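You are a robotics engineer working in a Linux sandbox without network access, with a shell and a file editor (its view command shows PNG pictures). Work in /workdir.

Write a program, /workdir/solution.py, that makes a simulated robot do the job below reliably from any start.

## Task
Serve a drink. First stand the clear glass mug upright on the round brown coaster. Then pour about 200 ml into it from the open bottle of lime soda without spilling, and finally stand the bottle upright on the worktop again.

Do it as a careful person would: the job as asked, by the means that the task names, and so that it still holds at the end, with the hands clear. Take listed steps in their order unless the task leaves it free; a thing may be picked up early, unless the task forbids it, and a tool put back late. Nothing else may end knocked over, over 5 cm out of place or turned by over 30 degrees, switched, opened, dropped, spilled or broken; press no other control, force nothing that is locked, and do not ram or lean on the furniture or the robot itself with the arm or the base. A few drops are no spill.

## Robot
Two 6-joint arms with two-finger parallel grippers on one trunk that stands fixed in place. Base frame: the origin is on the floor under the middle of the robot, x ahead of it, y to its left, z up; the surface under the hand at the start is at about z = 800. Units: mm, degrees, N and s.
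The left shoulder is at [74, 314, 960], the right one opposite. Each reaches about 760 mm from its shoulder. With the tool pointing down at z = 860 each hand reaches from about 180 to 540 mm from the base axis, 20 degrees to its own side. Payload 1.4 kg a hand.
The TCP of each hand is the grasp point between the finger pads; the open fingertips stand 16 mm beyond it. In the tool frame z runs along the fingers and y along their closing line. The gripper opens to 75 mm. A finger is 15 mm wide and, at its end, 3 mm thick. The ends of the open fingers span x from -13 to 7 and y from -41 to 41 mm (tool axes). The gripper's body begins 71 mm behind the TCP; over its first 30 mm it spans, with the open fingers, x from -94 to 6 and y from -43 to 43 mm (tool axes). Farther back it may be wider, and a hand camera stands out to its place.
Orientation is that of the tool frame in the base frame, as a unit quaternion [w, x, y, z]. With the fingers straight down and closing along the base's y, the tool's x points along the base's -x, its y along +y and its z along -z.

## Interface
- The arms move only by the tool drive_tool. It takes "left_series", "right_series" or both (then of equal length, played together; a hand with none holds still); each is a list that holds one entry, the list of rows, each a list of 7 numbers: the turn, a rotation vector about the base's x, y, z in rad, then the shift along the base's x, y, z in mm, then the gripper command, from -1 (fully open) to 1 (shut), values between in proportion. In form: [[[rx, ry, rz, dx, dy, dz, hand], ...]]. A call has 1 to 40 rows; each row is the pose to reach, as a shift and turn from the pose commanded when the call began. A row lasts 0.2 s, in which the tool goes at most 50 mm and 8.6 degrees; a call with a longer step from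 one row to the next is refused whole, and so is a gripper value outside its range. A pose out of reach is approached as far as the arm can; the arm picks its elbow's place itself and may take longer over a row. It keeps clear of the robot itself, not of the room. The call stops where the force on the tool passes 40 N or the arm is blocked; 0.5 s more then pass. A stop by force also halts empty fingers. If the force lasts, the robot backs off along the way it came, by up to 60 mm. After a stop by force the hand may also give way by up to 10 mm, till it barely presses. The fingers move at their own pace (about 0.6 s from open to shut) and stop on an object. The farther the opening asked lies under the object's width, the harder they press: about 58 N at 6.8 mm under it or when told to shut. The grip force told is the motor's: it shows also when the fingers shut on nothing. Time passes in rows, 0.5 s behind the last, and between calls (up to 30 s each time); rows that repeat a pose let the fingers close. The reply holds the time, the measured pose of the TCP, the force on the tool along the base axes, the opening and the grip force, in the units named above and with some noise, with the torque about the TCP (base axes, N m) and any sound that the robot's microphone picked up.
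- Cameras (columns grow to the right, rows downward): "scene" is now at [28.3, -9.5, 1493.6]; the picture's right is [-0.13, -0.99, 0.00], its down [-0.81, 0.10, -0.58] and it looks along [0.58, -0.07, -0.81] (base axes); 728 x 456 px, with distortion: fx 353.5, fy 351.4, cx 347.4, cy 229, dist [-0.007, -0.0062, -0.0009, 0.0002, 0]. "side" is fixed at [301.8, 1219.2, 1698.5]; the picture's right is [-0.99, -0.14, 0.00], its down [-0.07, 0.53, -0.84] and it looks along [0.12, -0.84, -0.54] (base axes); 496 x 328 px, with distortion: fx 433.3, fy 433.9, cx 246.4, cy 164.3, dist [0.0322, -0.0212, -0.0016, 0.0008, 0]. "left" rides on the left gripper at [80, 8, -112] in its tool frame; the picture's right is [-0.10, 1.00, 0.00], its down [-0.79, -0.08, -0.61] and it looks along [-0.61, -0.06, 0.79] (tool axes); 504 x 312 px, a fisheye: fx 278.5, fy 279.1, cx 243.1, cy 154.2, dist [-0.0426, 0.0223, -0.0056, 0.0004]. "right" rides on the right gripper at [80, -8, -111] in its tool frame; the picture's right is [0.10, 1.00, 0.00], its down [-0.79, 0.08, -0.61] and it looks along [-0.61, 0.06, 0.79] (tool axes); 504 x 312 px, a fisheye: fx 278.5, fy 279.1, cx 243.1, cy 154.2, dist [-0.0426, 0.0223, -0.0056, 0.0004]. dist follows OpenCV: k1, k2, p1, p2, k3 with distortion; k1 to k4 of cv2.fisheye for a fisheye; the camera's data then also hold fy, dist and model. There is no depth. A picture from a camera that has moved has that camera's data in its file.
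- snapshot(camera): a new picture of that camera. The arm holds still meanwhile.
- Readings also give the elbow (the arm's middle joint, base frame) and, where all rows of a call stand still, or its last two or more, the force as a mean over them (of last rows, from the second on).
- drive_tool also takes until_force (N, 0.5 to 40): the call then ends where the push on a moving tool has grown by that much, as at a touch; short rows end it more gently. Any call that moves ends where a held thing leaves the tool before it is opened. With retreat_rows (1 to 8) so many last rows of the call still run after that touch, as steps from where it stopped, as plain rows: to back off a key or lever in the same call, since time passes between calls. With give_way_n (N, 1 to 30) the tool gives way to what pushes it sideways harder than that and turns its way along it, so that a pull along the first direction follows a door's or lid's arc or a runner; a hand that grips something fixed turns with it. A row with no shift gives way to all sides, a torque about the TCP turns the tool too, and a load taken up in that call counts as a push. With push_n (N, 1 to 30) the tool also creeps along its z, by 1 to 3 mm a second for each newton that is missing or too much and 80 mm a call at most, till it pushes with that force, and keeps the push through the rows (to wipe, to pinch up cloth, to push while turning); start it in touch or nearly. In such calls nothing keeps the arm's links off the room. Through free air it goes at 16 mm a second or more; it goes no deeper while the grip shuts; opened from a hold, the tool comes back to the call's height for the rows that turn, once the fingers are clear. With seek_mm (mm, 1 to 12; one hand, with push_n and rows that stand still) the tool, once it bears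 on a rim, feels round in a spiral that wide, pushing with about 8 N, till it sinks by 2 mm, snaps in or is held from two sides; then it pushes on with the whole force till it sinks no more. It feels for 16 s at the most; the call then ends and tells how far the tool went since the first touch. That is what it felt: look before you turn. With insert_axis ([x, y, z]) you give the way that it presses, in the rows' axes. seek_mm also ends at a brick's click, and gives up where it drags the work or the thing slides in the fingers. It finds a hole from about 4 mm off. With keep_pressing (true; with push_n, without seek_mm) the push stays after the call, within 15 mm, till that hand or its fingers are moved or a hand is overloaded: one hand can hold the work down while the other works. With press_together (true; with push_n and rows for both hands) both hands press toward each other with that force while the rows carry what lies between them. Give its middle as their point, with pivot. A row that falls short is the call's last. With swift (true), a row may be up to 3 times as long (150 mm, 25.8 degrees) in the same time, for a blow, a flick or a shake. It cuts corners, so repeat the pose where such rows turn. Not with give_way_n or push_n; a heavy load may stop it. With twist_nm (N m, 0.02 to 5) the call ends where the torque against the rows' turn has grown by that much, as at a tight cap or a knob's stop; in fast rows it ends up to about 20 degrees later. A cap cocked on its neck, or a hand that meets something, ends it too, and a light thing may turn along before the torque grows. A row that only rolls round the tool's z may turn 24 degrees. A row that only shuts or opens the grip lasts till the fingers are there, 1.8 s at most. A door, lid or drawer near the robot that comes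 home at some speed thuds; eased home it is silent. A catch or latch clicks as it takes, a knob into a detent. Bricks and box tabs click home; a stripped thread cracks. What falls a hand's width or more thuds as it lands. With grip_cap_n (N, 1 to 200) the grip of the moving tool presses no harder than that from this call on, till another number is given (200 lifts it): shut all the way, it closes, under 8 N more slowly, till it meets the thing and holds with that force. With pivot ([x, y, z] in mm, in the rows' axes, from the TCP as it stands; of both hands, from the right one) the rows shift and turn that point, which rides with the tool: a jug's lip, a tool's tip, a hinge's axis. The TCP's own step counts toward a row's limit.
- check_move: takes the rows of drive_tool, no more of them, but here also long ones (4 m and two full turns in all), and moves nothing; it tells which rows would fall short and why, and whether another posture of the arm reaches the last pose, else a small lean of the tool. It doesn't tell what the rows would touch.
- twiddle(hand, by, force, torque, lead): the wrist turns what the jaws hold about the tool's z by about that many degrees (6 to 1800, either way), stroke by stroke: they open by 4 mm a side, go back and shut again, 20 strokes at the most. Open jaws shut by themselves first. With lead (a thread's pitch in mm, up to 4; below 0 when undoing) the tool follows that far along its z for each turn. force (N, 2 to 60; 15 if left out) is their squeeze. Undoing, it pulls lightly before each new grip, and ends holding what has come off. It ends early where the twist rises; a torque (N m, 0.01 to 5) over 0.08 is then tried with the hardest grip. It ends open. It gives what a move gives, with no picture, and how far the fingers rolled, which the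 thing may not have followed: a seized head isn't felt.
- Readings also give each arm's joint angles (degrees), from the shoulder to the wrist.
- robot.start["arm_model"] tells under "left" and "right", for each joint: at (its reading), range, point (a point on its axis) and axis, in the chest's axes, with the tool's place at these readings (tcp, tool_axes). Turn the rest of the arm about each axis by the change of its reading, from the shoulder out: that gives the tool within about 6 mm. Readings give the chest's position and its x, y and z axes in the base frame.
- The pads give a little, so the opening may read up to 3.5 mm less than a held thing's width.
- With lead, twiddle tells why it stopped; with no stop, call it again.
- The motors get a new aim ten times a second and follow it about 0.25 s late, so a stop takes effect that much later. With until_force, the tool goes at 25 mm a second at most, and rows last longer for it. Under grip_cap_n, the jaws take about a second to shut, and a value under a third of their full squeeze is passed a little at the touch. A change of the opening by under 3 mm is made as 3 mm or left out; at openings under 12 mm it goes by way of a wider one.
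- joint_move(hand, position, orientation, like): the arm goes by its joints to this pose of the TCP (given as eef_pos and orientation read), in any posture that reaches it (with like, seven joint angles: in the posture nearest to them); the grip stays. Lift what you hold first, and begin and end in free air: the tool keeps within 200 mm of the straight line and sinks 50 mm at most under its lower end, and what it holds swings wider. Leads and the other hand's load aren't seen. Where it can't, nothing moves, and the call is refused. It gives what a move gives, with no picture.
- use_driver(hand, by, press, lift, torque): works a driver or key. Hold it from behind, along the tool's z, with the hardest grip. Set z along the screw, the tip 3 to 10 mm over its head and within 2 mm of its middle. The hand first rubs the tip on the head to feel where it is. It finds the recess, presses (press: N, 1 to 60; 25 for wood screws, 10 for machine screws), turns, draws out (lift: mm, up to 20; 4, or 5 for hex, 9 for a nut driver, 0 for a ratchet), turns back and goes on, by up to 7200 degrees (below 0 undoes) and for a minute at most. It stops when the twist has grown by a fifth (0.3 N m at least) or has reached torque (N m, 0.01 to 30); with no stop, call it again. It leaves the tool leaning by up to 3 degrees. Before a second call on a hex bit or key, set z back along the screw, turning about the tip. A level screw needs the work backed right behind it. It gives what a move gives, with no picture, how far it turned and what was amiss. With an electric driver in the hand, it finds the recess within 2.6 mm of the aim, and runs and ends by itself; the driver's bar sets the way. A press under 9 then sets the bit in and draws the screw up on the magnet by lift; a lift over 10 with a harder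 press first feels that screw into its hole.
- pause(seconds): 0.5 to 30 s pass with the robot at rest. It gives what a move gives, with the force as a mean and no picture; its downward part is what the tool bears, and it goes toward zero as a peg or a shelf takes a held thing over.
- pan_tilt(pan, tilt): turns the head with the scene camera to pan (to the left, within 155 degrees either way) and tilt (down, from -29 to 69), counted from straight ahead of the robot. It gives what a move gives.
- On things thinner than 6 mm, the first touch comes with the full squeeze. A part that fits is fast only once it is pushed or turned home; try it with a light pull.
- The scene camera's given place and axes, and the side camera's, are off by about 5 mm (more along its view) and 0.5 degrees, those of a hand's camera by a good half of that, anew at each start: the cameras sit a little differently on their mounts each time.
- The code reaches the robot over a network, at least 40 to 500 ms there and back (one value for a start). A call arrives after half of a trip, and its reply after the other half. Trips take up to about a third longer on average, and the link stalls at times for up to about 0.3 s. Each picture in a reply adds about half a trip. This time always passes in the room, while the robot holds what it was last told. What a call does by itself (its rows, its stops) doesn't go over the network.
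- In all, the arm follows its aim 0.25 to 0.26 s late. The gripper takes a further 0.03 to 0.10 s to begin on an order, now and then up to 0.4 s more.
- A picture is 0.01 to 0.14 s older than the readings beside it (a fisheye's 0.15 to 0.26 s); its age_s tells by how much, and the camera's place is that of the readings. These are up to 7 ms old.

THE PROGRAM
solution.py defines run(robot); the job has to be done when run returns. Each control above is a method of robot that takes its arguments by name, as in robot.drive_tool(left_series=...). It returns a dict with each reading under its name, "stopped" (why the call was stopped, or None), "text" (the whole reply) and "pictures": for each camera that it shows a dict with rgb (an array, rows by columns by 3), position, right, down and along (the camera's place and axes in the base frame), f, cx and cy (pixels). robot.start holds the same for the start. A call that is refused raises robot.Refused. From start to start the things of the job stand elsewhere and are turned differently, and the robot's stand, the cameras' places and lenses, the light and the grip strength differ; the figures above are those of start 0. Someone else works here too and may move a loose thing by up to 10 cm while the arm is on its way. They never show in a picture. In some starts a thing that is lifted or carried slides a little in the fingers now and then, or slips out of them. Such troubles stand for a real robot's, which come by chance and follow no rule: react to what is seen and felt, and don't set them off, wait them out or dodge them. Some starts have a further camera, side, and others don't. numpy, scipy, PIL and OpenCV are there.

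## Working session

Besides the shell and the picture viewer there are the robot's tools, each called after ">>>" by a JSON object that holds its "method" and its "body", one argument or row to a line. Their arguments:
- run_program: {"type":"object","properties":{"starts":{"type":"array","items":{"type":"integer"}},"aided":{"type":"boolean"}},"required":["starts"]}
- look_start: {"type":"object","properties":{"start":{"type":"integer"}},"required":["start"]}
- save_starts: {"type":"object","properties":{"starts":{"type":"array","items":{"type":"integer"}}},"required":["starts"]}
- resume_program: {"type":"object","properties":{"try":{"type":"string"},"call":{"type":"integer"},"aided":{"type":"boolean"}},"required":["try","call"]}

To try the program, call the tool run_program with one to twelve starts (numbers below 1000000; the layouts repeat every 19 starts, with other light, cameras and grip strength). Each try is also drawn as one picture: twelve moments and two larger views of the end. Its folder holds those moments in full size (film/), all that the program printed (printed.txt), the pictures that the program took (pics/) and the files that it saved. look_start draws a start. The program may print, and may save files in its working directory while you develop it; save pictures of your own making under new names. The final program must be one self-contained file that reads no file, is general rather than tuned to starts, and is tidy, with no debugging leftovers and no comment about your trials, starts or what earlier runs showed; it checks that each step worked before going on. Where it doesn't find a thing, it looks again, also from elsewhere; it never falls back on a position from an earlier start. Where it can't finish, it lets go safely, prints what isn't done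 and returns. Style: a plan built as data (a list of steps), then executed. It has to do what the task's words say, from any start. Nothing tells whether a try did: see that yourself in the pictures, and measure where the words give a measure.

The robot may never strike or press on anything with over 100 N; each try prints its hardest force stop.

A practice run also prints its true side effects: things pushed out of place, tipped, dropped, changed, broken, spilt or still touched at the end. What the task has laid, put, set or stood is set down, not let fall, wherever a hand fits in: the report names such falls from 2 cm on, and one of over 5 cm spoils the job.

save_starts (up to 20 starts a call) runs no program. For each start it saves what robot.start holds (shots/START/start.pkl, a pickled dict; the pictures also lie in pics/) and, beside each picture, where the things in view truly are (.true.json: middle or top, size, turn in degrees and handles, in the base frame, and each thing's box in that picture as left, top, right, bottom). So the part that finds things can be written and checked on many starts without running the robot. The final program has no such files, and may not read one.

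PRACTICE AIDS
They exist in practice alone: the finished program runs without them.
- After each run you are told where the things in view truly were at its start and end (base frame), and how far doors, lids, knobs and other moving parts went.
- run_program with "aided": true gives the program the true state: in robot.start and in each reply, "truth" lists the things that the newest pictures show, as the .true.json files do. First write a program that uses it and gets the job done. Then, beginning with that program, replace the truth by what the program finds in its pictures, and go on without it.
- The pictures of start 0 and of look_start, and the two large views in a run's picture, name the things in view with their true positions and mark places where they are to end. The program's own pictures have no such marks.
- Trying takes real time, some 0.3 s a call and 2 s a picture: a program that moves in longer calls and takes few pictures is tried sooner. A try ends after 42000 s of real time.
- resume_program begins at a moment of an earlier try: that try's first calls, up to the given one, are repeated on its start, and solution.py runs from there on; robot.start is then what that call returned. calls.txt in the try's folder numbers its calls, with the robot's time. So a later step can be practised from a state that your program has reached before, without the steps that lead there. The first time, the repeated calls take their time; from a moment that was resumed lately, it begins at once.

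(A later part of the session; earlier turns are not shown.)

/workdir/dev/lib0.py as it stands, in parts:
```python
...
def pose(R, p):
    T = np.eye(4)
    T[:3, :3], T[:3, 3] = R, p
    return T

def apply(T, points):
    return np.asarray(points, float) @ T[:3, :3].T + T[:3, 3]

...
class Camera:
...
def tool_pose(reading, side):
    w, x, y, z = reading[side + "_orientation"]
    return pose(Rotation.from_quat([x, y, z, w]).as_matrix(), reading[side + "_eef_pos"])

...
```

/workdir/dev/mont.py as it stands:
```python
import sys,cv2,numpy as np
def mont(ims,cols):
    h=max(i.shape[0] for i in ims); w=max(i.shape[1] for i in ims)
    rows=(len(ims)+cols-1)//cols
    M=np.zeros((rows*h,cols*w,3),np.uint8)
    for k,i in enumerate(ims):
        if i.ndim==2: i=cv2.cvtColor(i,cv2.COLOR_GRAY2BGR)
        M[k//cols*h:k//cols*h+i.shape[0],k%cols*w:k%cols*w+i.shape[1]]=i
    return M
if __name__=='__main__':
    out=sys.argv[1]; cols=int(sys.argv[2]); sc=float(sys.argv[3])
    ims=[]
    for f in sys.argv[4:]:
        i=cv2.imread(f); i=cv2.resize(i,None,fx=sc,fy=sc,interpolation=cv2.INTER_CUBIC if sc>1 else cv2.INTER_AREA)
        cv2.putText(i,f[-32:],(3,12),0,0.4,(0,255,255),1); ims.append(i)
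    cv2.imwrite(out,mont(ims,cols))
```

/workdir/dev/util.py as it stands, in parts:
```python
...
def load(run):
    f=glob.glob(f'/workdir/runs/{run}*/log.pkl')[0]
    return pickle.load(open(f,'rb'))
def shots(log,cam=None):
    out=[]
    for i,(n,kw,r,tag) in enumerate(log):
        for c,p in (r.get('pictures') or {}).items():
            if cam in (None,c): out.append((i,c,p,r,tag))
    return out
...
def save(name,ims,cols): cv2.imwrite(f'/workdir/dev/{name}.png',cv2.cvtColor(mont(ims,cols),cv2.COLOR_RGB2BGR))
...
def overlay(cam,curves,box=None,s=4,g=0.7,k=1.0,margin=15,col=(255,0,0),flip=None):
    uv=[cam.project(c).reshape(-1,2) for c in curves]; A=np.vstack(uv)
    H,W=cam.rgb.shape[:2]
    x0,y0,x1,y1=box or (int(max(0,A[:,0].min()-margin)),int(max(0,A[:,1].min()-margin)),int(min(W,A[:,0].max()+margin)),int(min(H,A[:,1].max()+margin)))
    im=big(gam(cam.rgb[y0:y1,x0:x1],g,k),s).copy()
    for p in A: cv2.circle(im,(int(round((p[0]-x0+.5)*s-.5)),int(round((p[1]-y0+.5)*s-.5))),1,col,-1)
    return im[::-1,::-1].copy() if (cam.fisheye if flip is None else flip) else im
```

View /workdir/dev/m1.png

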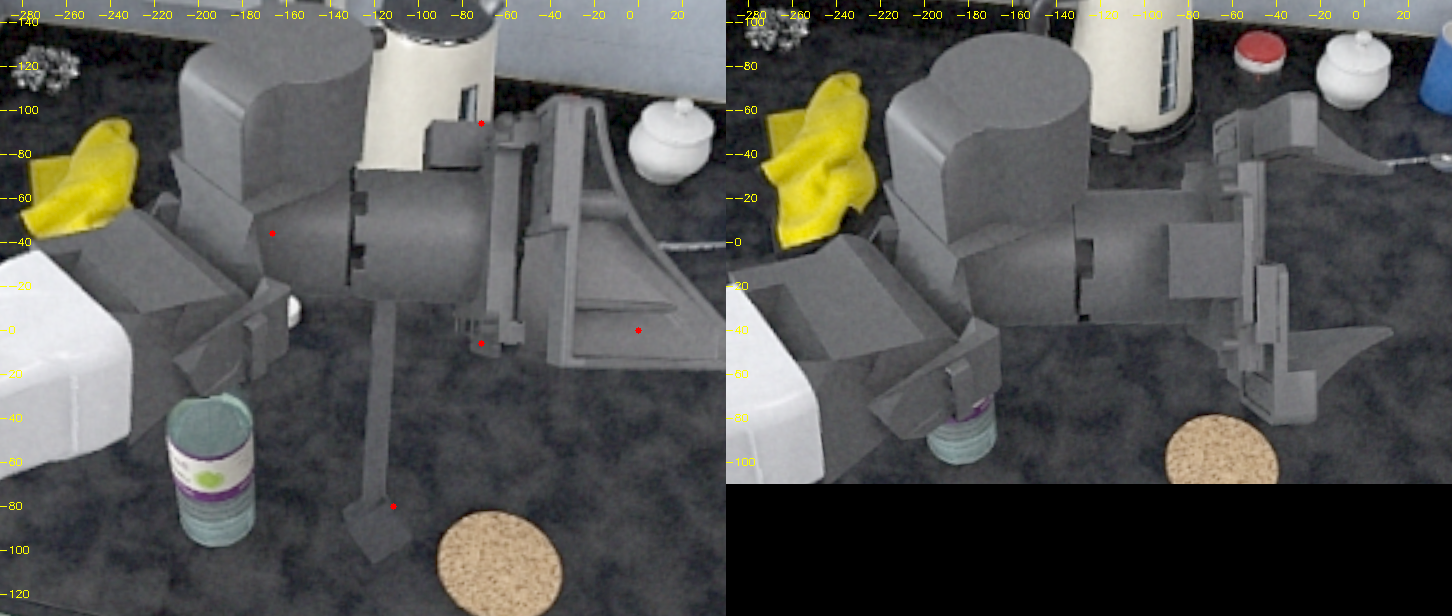

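```bash
cd /workdir; python3 - <<'E'
import sys,time; sys.path.insert(0,'dev')
from util import *; from lib0 import *
ims=[]
def draw(p,H,g=37.5,gain=1.0):
    cam=Camera(p); cs=[]
    for s in(1,-1):
        cs.append(apply(H,np.array([[7,s*g,z] for z in np.linspace(16,-40,8)])))
        cs.append(apply(H,np.array([[x,s*g,z] for x,z in((-8,16),(-24,0),(-50,-20),(-92,-36))])))
        cs.append(apply(H,np.array([[7,s*(g+t),z] for t,z in((3,16),(7,0),(17,-20),(30,-36))])))
    return overlay(cam,cs,box=(60,90,440,270),s=2,g=.6,k=gain,flip=False)
for run,idx in(('003',63),('004',None)):
    log=load(run); M=np.linalg.inv(tool_pose(log[0][2],'right'))@Camera(log[0][2]['pictures']['right']).pose
    S=shots(log,'right'); p=S[4][2]
    ims.append(draw(p,Camera(p).pose@np.linalg.inv(M)))
for s in(2,3,4,5):
    d=pickle.load(open(f'shots/{s}/start.pkl','rb')); ims.append(draw(d['pictures']['right'],tool_pose(d,'right'),gain=1.5))
save('m1',ims,2)
E
```

```text
(no output)
```

View /workdir/dev/m1.png

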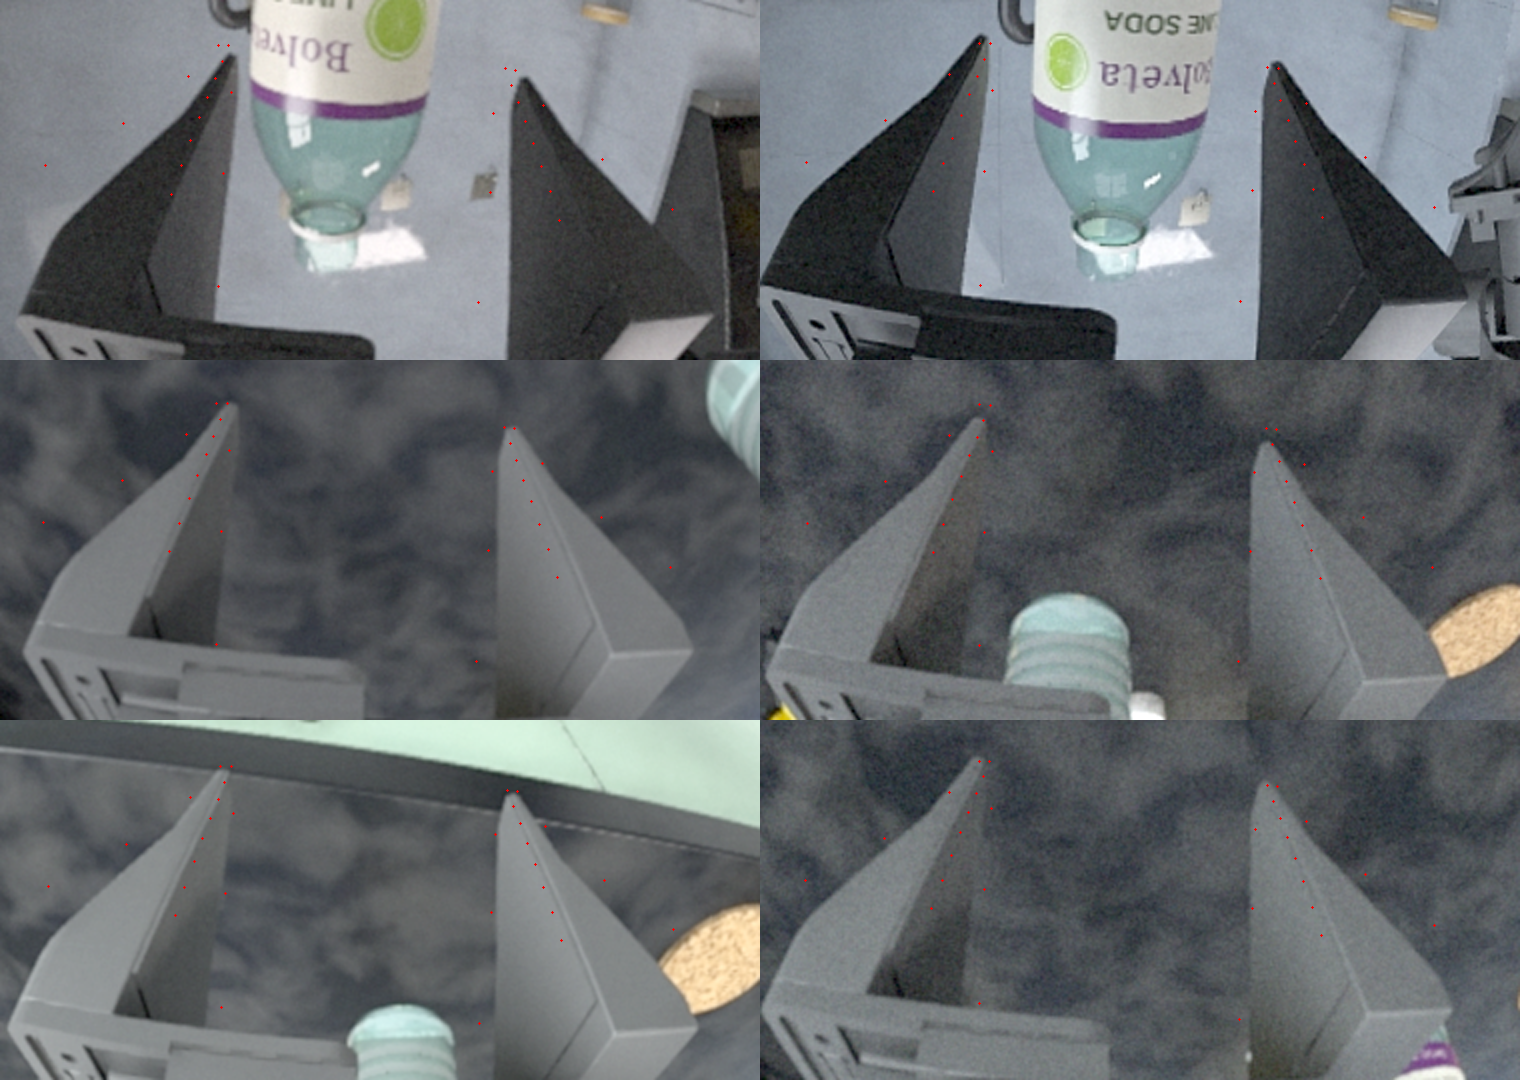

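```bash
cd /workdir/dev; ls -la; cat base.py reg.py
```

```text
total 8132
drwxr-xr-x 2 agent agent    4096 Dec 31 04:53 .
drwxr-xr-x 7 agent agent    4096 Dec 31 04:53 ..
-rw-r--r-- 1 agent agent    4076 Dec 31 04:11 base.py
-rw-r--r-- 1 agent agent    1209 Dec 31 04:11 e1.py
-rw-r--r-- 1 agent agent    5413 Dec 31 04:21 e2.py
-rw-r--r-- 1 agent agent     577 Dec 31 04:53 e3.py
-rw-r--r-- 1 agent agent    1581 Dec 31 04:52 kin.py
-rw-r--r-- 1 agent agent   16732 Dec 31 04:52 lib0.py
-rw-r--r-- 1 agent agent 2063400 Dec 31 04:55 m1.png
-rw-r--r-- 1 agent agent 2763327 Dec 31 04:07 m2.png
-rw-r--r-- 1 agent agent 3400173 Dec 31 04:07 m3.png
-rw-r--r-- 1 agent agent     720 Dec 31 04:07 mont.py
-rwxr-xr-x 1 agent agent     186 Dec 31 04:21 pp.sh
-rw-r--r-- 1 agent agent     510 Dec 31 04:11 rec.py
-rw-r--r-- 1 agent agent    3311 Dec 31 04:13 reg.py
-rw-r--r-- 1 agent agent    7764 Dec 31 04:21 see.py
-rw-r--r-- 1 agent agent    3590 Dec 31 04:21 simple.py
-rw-r--r-- 1 agent agent     913 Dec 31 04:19 t_scene.py
-rw-r--r-- 1 agent agent     802 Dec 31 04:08 tab.py
-rw-r--r-- 1 agent agent    2369 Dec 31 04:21 util.py
import math
import cv2
import numpy as np
from scipy import ndimage, optimize
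from scipy.spatial.transform import Rotation

UP = np.array([0.0, 0.0, 1.0])
FINGERS_DOWN = np.diag([-1.0, 1.0, -1.0])

def unit(v):
    v = np.asarray(v, float)
    return v / np.linalg.norm(v, axis=-1, keepdims=True)

def turn(axis, degrees):
    return Rotation.from_rotvec(unit(axis) * math.radians(degrees)).as_matrix()

def pose(R, p):
    T = np.eye(4)
    T[:3, :3], T[:3, 3] = R, p
    return T

def apply(T, points):
    return np.asarray(points, float) @ T[:3, :3].T + T[:3, 3]

def aim(heading, pitch, roll=0.0):
    return turn(UP, heading) @ turn([0, 1, 0], -pitch) @ FINGERS_DOWN @ turn(UP, roll)

def level(heading):
    return np.array([math.cos(math.radians(heading)), math.sin(math.radians(heading)), 0.0])

def bearing(v):
    return math.degrees(math.atan2(v[1], v[0]))

def rotvec(R):
    return Rotation.from_matrix(R).as_rotvec()

def blend(A, B, s):
    R = Rotation.from_rotvec(s * rotvec(B[:3, :3] @ A[:3, :3].T)).as_matrix() @ A[:3, :3]
    return pose(R, A[:3, 3] + s * (B[:3, 3] - A[:3, 3]))

class Camera:
    def __init__(self, picture):
        self.rgb = np.asarray(picture["rgb"])
        axes = np.column_stack([picture[k] for k in ("right", "down", "along")])
        self.pose = pose(Rotation.from_matrix(axes).as_matrix(), picture["position"])
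        self.focal = np.array([picture["f"], picture.get("fy", picture["f"])], float)
        self.centre = np.array([picture["cx"], picture["cy"]], float)
        self.dist = np.asarray(picture.get("dist", np.zeros(5)), float)
        self.fisheye = picture.get("model") == "fisheye"
    def project(self, points, at=None):
        T = self.pose if at is None else at
        q = (np.asarray(points, float) - T[:3, 3]) @ T[:3, :3]
        k = self.dist
        if self.fisheye:
            r = np.hypot(q[..., 0], q[..., 1]) + 1e-9
            t = np.minimum(np.arctan2(r, q[..., 2]), 1.6)
            s = t * t
            xy = q[..., :2] * (t * (1 + s * (k[0] + s * (k[1] + s * (k[2] + s * k[3])))) / r)[..., None]
        else:
            z = np.maximum(q[..., 2], 1.0)
            x, y = np.clip(q[..., 0] / z, -1.6, 1.6), np.clip(q[..., 1] / z, -1.6, 1.6)
            s = x * x + y * y
            g = 1 + s * (k[0] + s * (k[1] + s * k[4]))
            xy = np.stack([x * g + 2 * k[2] * x * y + k[3] * (s + 2 * x * x),
                           y * g + k[2] * (s + 2 * y * y) + 2 * k[3] * x * y], -1)
        return xy * self.focal + self.centre
    def rays(self, pixels):
        K = np.array([[self.focal[0], 0, self.centre[0]], [0, self.focal[1], self.centre[1]], [0, 0, 1]])
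        px = np.asarray(pixels, float)
        lens = cv2.fisheye if self.fisheye else cv2
        xy = lens.undistortPoints(px.reshape(-1, 1, 2), K, self.dist[:4] if self.fisheye else self.dist).reshape(px.shape)
        return unit(np.concatenate([xy, np.ones(px.shape[:-1] + (1,))], -1)) @ self.pose[:3, :3].T
    def on_plane(self, pixels, z):
        d = self.rays(pixels)
        return self.pose[:3, 3] + d * ((z - self.pose[2, 3]) / d[..., 2])[..., None]

def ik(side, T):
    """canonical angles: q1, j2, j4, j5, a, b and points"""
    base = np.array([60.0, 300.0 if side == "left" else -300.0, 960.0])
    W = apply(T, [-44.4, 0, -166.0]) - base
    q1 = bearing(W)
    M = turn(UP, -q1) @ T[:3, :3] @ FINGERS_DOWN
    phi, a, b = Rotation.from_matrix(M).as_euler("YXZ", degrees=True)
    r = math.hypot(W[0], W[1]) - 20 + 74 * math.sin(math.radians(phi)); h = W[2] + 74 * math.cos(math.radians(phi))
    d = math.hypot(r, h); L1, L2 = 264.0, 252.3
    if d > L1 + L2: return None
    inner = math.degrees(math.acos((L1 * L1 + L2 * L2 - d * d) / (2 * L1 * L2)))
    j2 = 90 - math.degrees(math.atan2(h, r) + math.acos((L1 * L1 + d * d - L2 * L2) / (2 * L1 * d)))
    j4 = 193.7 - inner
    return np.array([q1, j2, j4, 180 + phi - j2 - j4, a, b])

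def tool_pose(reading, side):
    w, x, y, z = reading[side + "_orientation"]
    return pose(Rotation.from_quat([x, y, z, w]).as_matrix(), reading[side + "_eef_pos"])

TOP = 800.0
MAP_STEP = 2.0
MAP_ORIGIN = np.array([200.0, -640.0])
MAP_SHAPE = (400, 680)

def sample(image, uv):
    uv = np.asarray(uv, np.float32)
    flat = uv.reshape(-1, 2)
    n = len(flat)
    grid = np.resize(flat, (-(-n // 1024), 1024, 2))
    out = cv2.remap(image, grid, None, cv2.INTER_LINEAR, borderMode=cv2.BORDER_CONSTANT)
    return out.reshape((-1,) + image.shape[2:])[:n].reshape(uv.shape[:-1] + image.shape[2:])

def blur(image, sigma):
    return cv2.GaussianBlur(image, (0, 0), sigma)

def map_points():
    i, j = np.mgrid[:MAP_SHAPE[0], :MAP_SHAPE[1]]
    return np.stack([MAP_ORIGIN[0] + MAP_STEP * i, MAP_ORIGIN[1] + MAP_STEP * j, np.full(i.shape, TOP)], -1)

MAP = map_points()

def mottling(cam, hidden=None):
    grey = blur(cam.rgb.astype(np.float32).mean(2), 0.8) + 1
    if hidden is not None: grey = grey * ~hidden
    view = MAP - cam.pose[:3, 3]
    flat = sample(grey, cam.project(MAP))
    seen = (flat > 1) & (-view[..., 2] > 0.3 * np.linalg.norm(view, axis=-1))
    if seen.sum() < 500: return np.zeros(MAP_SHAPE, np.float32), seen & False
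    dark = np.percentile(flat[seen], 20)
    valid = ndimage.binary_erosion(seen & (flat < 2.2 * dark), iterations=3)
    w = valid.astype(np.float32)
    mean = lambda a, s: blur(a * w, s) / (blur(w, s) + 1e-3)
    band = mean(flat, 1.3) - mean(flat, 8)
    band /= np.sqrt(mean(band * band, 15)) + 0.1
    return np.clip(band, -2.5, 2.5) * w, valid

def register(cam, ref, hidden=None, verbose=False):
    def pattern(spacing):
        band, valid = mottling(cam, hidden)
        keep = valid[::spacing, ::spacing]
        return MAP[::spacing, ::spacing][keep] - cam.pose[:3, 3], band[::spacing, ::spacing][keep]
    def read(image, origin, rays):
        xy = origin[..., :2] + rays[..., :2] * ((TOP - origin[..., 2]) / np.minimum(rays[..., 2], -1))[..., None]
        return sample(image, ((xy - MAP_ORIGIN) / MAP_STEP)[..., ::-1])
    rays, values = pattern(5)
    if len(values) < 150: return 0.0
    steps = np.radians(np.arange(-9, 9.1, 1.5))
    turns = Rotation.from_rotvec(np.stack(np.meshgrid(steps, steps, steps), -1).reshape(-1, 3)).as_matrix().astype(np.float32)
    hand = cam.pose[:3, 3] + 130 * cam.pose[:3, 2]
    origins = (hand + turns @ (cam.pose[:3, 3] - hand)).astype(np.float32)
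    soft = blur(ref, 2.0)
    scores = read(soft, origins[:, None], rays.astype(np.float32) @ turns.transpose(0, 2, 1)) @ values
    k = np.argmax(scores)
    cam.pose = pose(turns[k] @ cam.pose[:3, :3], origins[k])
    for image in (soft * 1.3, ref, ref):
        rays, values = pattern(2)
        def misfit(x):
            R = Rotation.from_rotvec(x[:3] / 200).as_matrix()
            return np.r_[read(image, cam.pose[:3, 3] + x[3:], rays @ R.T) * 0.8 - values, x / 3]
        def slope(x):
            return np.column_stack([(misfit(x + e) - misfit(x - e)) for e in 0.5 * np.eye(6)])
        x = optimize.least_squares(misfit, np.zeros(6), slope, loss="cauchy", f_scale=0.8, max_nfev=15, x_scale=5.0).x
        cam.pose = pose(Rotation.from_rotvec(x[:3] / 200).as_matrix() @ cam.pose[:3, :3], cam.pose[:3, 3] + x[3:])
    rays, values = pattern(2)
    found = read(ref, cam.pose[:3, 3], rays)
    ok = found != 0
    c = np.corrcoef(found[ok], values[ok])[0, 1]
    return c, ok.sum(), c * math.sqrt(ok.sum() * 16 / 400)
```

```bash
cd /workdir/dev; cat see.py kin.py
```

```text
MUG_OUTSIDE = np.array([[0, 30.5], [6, 33.0], [20, 35.6], [40, 38.0], [60, 39.3], [94, 40.0]])
BOTTLE_OUTSIDE = np.array([[0, 29], [6, 32], [142, 32], [150, 31], [160, 28.5], [170, 24.5], [180, 19.5], [190, 14.5], [195, 13.5], [214, 13.5]])

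class Channels:
    def __init__(self, cam):
        rgb = cam.rgb.astype(np.float32)
        grey = blur(rgb.mean(2), 2)
        dark = rgb[grey <= np.percentile(grey, 35)].mean(0)
        self.rgb = rgb * (dark.mean() / dark)
        self.dark = dark.mean()
        r, g, b = cv2.split(self.rgb)
        self.maps = {
            "light": np.log(blur(r + g + b, 0.6) + 2 * self.dark),
            "purple": np.maximum(blur(np.minimum(r - g, b - g), 0.5), 0) / 30,
            "brown": np.maximum(blur(np.minimum(r - b, 2.5 * np.minimum(r - g, g - b)), 0.5), 0) / 40,
            "white": np.minimum(np.minimum(r, g), b) / 100,
            "green": blur(g - (r + b) / 2, 0.7) / (blur(r + g + b, 0.7) + 2 * self.dark),
        }

def soft_cap(x):
    return x / np.sqrt(1 + x * x)

class Shape:
    """A turned body seen from a camera, for many poses at once."""
    def __init__(self, eye, foot, axis):
        self.foot, self.axis = foot[:, None], np.broadcast_to(axis, foot.shape)[:, None]
        view = eye - self.foot
        self.height = (view * self.axis).sum(-1)
        across = view - self.height[..., None] * self.axis
        self.distance = np.linalg.norm(across, axis=-1)
        self.near = across / self.distance[..., None]
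        self.right = np.cross(self.axis, self.near)
    def at(self, z, r, angle):
        z, r, angle = (np.asarray(a, float)[..., None] for a in (z, r, angle))
        return self.foot + z * self.axis + r * (np.cos(angle) * self.near + np.sin(angle) * self.right)
    def arc(self, z, r, start, end, n):
        return self.at(z, r, np.radians(np.linspace(start, end, n)))
    def flank(self, profile, low, high, n, side):
        z = np.linspace(low, high, n)[::side]
        radius = lambda h: np.interp(h, *profile.T)
        slope = (radius(z + 3) - radius(z - 3)) / 6
        return self.at(z, radius(z), side * np.arccos(np.clip((radius(z) + slope * (self.height - z)) / self.distance, -0.9, 0.9)))

def across(cam, image, curve, offsets):
    """Values beside a curve; positive offsets (pixels) lie to the left of its run."""
    uv = cam.project(curve)
    t = np.gradient(uv, axis=1)
    left = np.stack([t[..., 1], -t[..., 0]], -1) / (np.linalg.norm(t, axis=-1, keepdims=True) + 1e-9)
    h, w = image.shape
    inside = (uv[..., 0] > 3) & (uv[..., 0] < w - 4) & (uv[..., 1] > 3) & (uv[..., 1] < h - 4)
    return [sample(image, uv + o * left) * inside for o in offsets]

def step(cam, image, curve, width):
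    a, b = across(cam, image, curve, (width, -width))
    return a - b

def ridge(cam, image, curve, width):
    a, m, b = across(cam, image, curve, (width, 0, -width))
    return m - (a + b) / 2

def mug_score(cam, ch, foot, axis, soft=0.0, parts=False):
    s = Shape(cam.pose[:3, 3], foot, axis)
    scale = cam.focal[0] / np.linalg.norm(foot.mean(0) + 50 * UP - cam.pose[:3, 3])
    width = max(1.3, 1.6 * scale) + soft
    light = blur(ch.maps["light"], 0.45 * width)
    edge = lambda c: np.tanh(step(cam, light, c, width) / 0.1).mean(1)
    line = lambda c: np.tanh(np.abs(ridge(cam, light, c, 1.3 * width)) / 0.05).mean(1)
    P = [edge(s.flank(MUG_OUTSIDE, 8, 88, 14, 1)), edge(s.flank(MUG_OUTSIDE, 8, 88, 14, -1)),
         edge(s.arc(2, 31.5, -75, 75, 14)), edge(s.arc(94, 40, 95, 265, 20)),
         line(s.arc(93.5, 38.5, -90, 90, 20)), line(s.arc(93.5, 38.5, 90, 270, 20))]
    return np.array(P) if parts else np.mean(P, 0)

def bottle_score(cam, ch, foot, axis, soft=0.0, parts=False):
    s = Shape(cam.pose[:3, 3], foot, axis)
    width = 1.3 + soft
    purple, white = (blur(ch.maps[k], 0.5 * width) for k in ("purple", "white"))
    band = lambda z, sign: sign * soft_cap(step(cam, purple, s.arc(z, 32.2, -68, 68, 16), width)).mean(1)
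    side = lambda image, low, high: sum(soft_cap(step(cam, image, s.flank(BOTTLE_OUTSIDE, low, high, 8, k), width)).mean(1) for k in (1, -1))
    scale = cam.focal[0] / np.linalg.norm(foot.mean(0) + 196 * np.broadcast_to(axis, foot.shape).mean(0) - cam.pose[:3, 3])
    P = [band(LAB[0], 1), band(LAB[1], -1), band(LAB[2], 1), band(LAB[3], -1), side(purple, LAB[0] + 2, LAB[1] - 2), side(white, LAB[1] + 2, LAB[2] - 2),
         2 * soft_cap(ridge(cam, white, s.arc(LAB[4], 15.5, -100, 100, 16), max(3.5 * scale, 1.5) + soft)).mean(1)]
    return np.array(P) if parts else np.mean(P, 0)
LAB = [80, 94, 136.5, 141, 196]

def bottle_close(cam, ch, foot, axis, soft=0.0, parts=False):
    s = Shape(cam.pose[:3, 3], foot, axis)
    width = 1.2 + soft
    light, green = (blur(ch.maps[k], 0.4 * width) for k in ("light", "green"))
    steps = lambda c: (step(cam, light, c, width), step(cam, green, c, width))
    def band(z, sign, colour):
        l, g = steps(s.arc(z, LAB[5], -70, 70, 20))
        return -sign * (soft_cap(l / 0.5) + colour * soft_cap(g / 0.06)).mean(1)
    def side(low, high, k):
        l, g = steps(s.flank(BOTTLE_OUTSIDE, low, high, 16, k))
        return soft_cap(np.hypot(l / 0.4, g / 0.04)).mean(1)
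    scale = cam.focal[0] / np.linalg.norm(foot.mean(0) + 196 * np.broadcast_to(axis, foot.shape).mean(0) - cam.pose[:3, 3])
    P = [band(LAB[0], 1, 1), band(LAB[1], -1, 0.5), band(LAB[2], 1, 0.5), band(LAB[3], -1, 1)] + [side(a, b, k) for a, b in ((55, 140), (142, 190)) for k in (1, -1)]
    P.append(soft_cap(ridge(cam, light, s.arc(LAB[4], 15.5, -100, 100, 16), max(3.5 * scale, 1.5) + soft) / 0.3).mean(1))
    return np.array(P) if parts else np.mean(P, 0)
LAB.append(32.2)

def coaster_score(cam, ch, foot, axis, soft=0.0, parts=False):
    s = Shape(cam.pose[:3, 3], foot, axis)
    width = 1.5 + soft
    brown = blur(ch.maps["brown"], 0.5 * width)
    return (soft_cap(step(cam, brown, s.arc(1, 50, -85, 85, 20), width)).mean(1) + soft_cap(step(cam, brown, s.arc(6, 50, 95, 265, 20), width)).mean(1)) / 2

def climb(score, start, spread, rounds=9, n=120):
    rng = np.random.default_rng(0)
    x, cov = np.array(start, float), np.diag(np.square(spread)).astype(float)
    for k in range(rounds):
        trials = np.vstack([x, rng.multivariate_normal(x, cov, n)])
        values = score(trials, max(0.0, 1 - k / (0.6 * rounds)))
        best = trials[np.argsort(-values)[:n // 7]]
        cov = 0.25 * cov + 0.75 * np.atleast_2d((best - x).T @ (best - x)) / len(best)
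        x = best.mean(0)
    return x, float(score(x[None], 0.0)[0])

def on_top(xy):
    return np.concatenate([xy, np.full(xy.shape[:-1] + (1,), TOP)], -1)

def search(cam, ch, score, low=(280, -470), high=(740, 520), spacing=6.0, keep=3):
    grid = np.stack(np.meshgrid(np.arange(low[0], high[0], spacing), np.arange(low[1], high[1], spacing), indexing="ij"), -1)
    values = score(cam, ch, on_top(grid.reshape(-1, 2)), UP, 0.6).reshape(grid.shape[:2])
    peaks = np.argwhere(values == ndimage.maximum_filter(values, 9))
    peaks = sorted(peaks, key=lambda p: -values[tuple(p)])[:keep]
    found = [climb(lambda x, soft: score(cam, ch, on_top(x), UP, 0.5 * soft), grid[tuple(p)], [3, 3], 5, 50) for p in peaks]
    return sorted(found, key=lambda f: -f[1])

def tipped(x):
    return unit(np.concatenate([np.tan(np.radians(x)), np.ones(x.shape[:-1] + (1,))], -1))

def fit_free(cam, ch, score, foot, axis, middle, mm=6.0, degrees=3.0, soft=3.0, rounds=14):
    frame = Rotation.align_vectors([axis], [UP])[0].as_matrix()
    def body(x):
        axes = tipped(x[..., 3:]) @ frame.T
        return foot + middle * (axis - axes) + x[..., :3], axes
    x, value = climb(lambda x, s: score(cam, ch, *body(x), soft * s), np.zeros(5), [mm] * 3 + [degrees] * 2, rounds, 200)
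    return *body(x), value

class Chain:
    """The joints of one arm, from robot.start["arm_model"]."""
    def __init__(self, start, side):
        model = start["arm_model"][side]
        real = [i for i, a in enumerate(model["axis"]) if np.any(a)]
        chest = pose(np.array(start["chest axes"], float).T, start["chest position"])
        self.real = real
        self.at = np.radians(model["at"])[real]
        self.limits = np.radians(model["range"])[real]
        self.points = apply(chest, np.array(model["point"])[real])
        self.axes = unit(np.array(model["axis"])[real] @ chest[:3, :3].T)
        self.tool = chest @ pose(Rotation.from_matrix(np.array(model["tool_axes"]).T).as_matrix(), model["tcp"])
    def forward(self, q):
        T, points, axes = np.eye(4), [], []
        for R, p, a in zip(Rotation.from_rotvec(self.axes * (q - self.at)[:, None]).as_matrix(), self.points, self.axes):
            points.append(apply(T, p)); axes.append(T[:3, :3] @ a)
            T = T @ pose(R, p - R @ p)
        return T @ self.tool, np.array(points), np.array(axes)
    def solve(self, target, q):
        for _ in range(25):
            T, points, axes = self.forward(q)
            miss = np.r_[target[:3, 3] - T[:3, 3], 200 * rotvec(target[:3, :3] @ T[:3, :3].T)]
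            if np.linalg.norm(miss) < 0.05: break
            J = np.vstack([np.cross(axes, T[:3, 3] - points).T, 200 * axes.T])
            move = J.T @ np.linalg.solve(J @ J.T + 25 * np.eye(6), miss)
            q = np.clip(q + move * min(1, 0.4 / np.abs(move).max()), *self.limits.T)
        return q, np.linalg.norm(miss)
```

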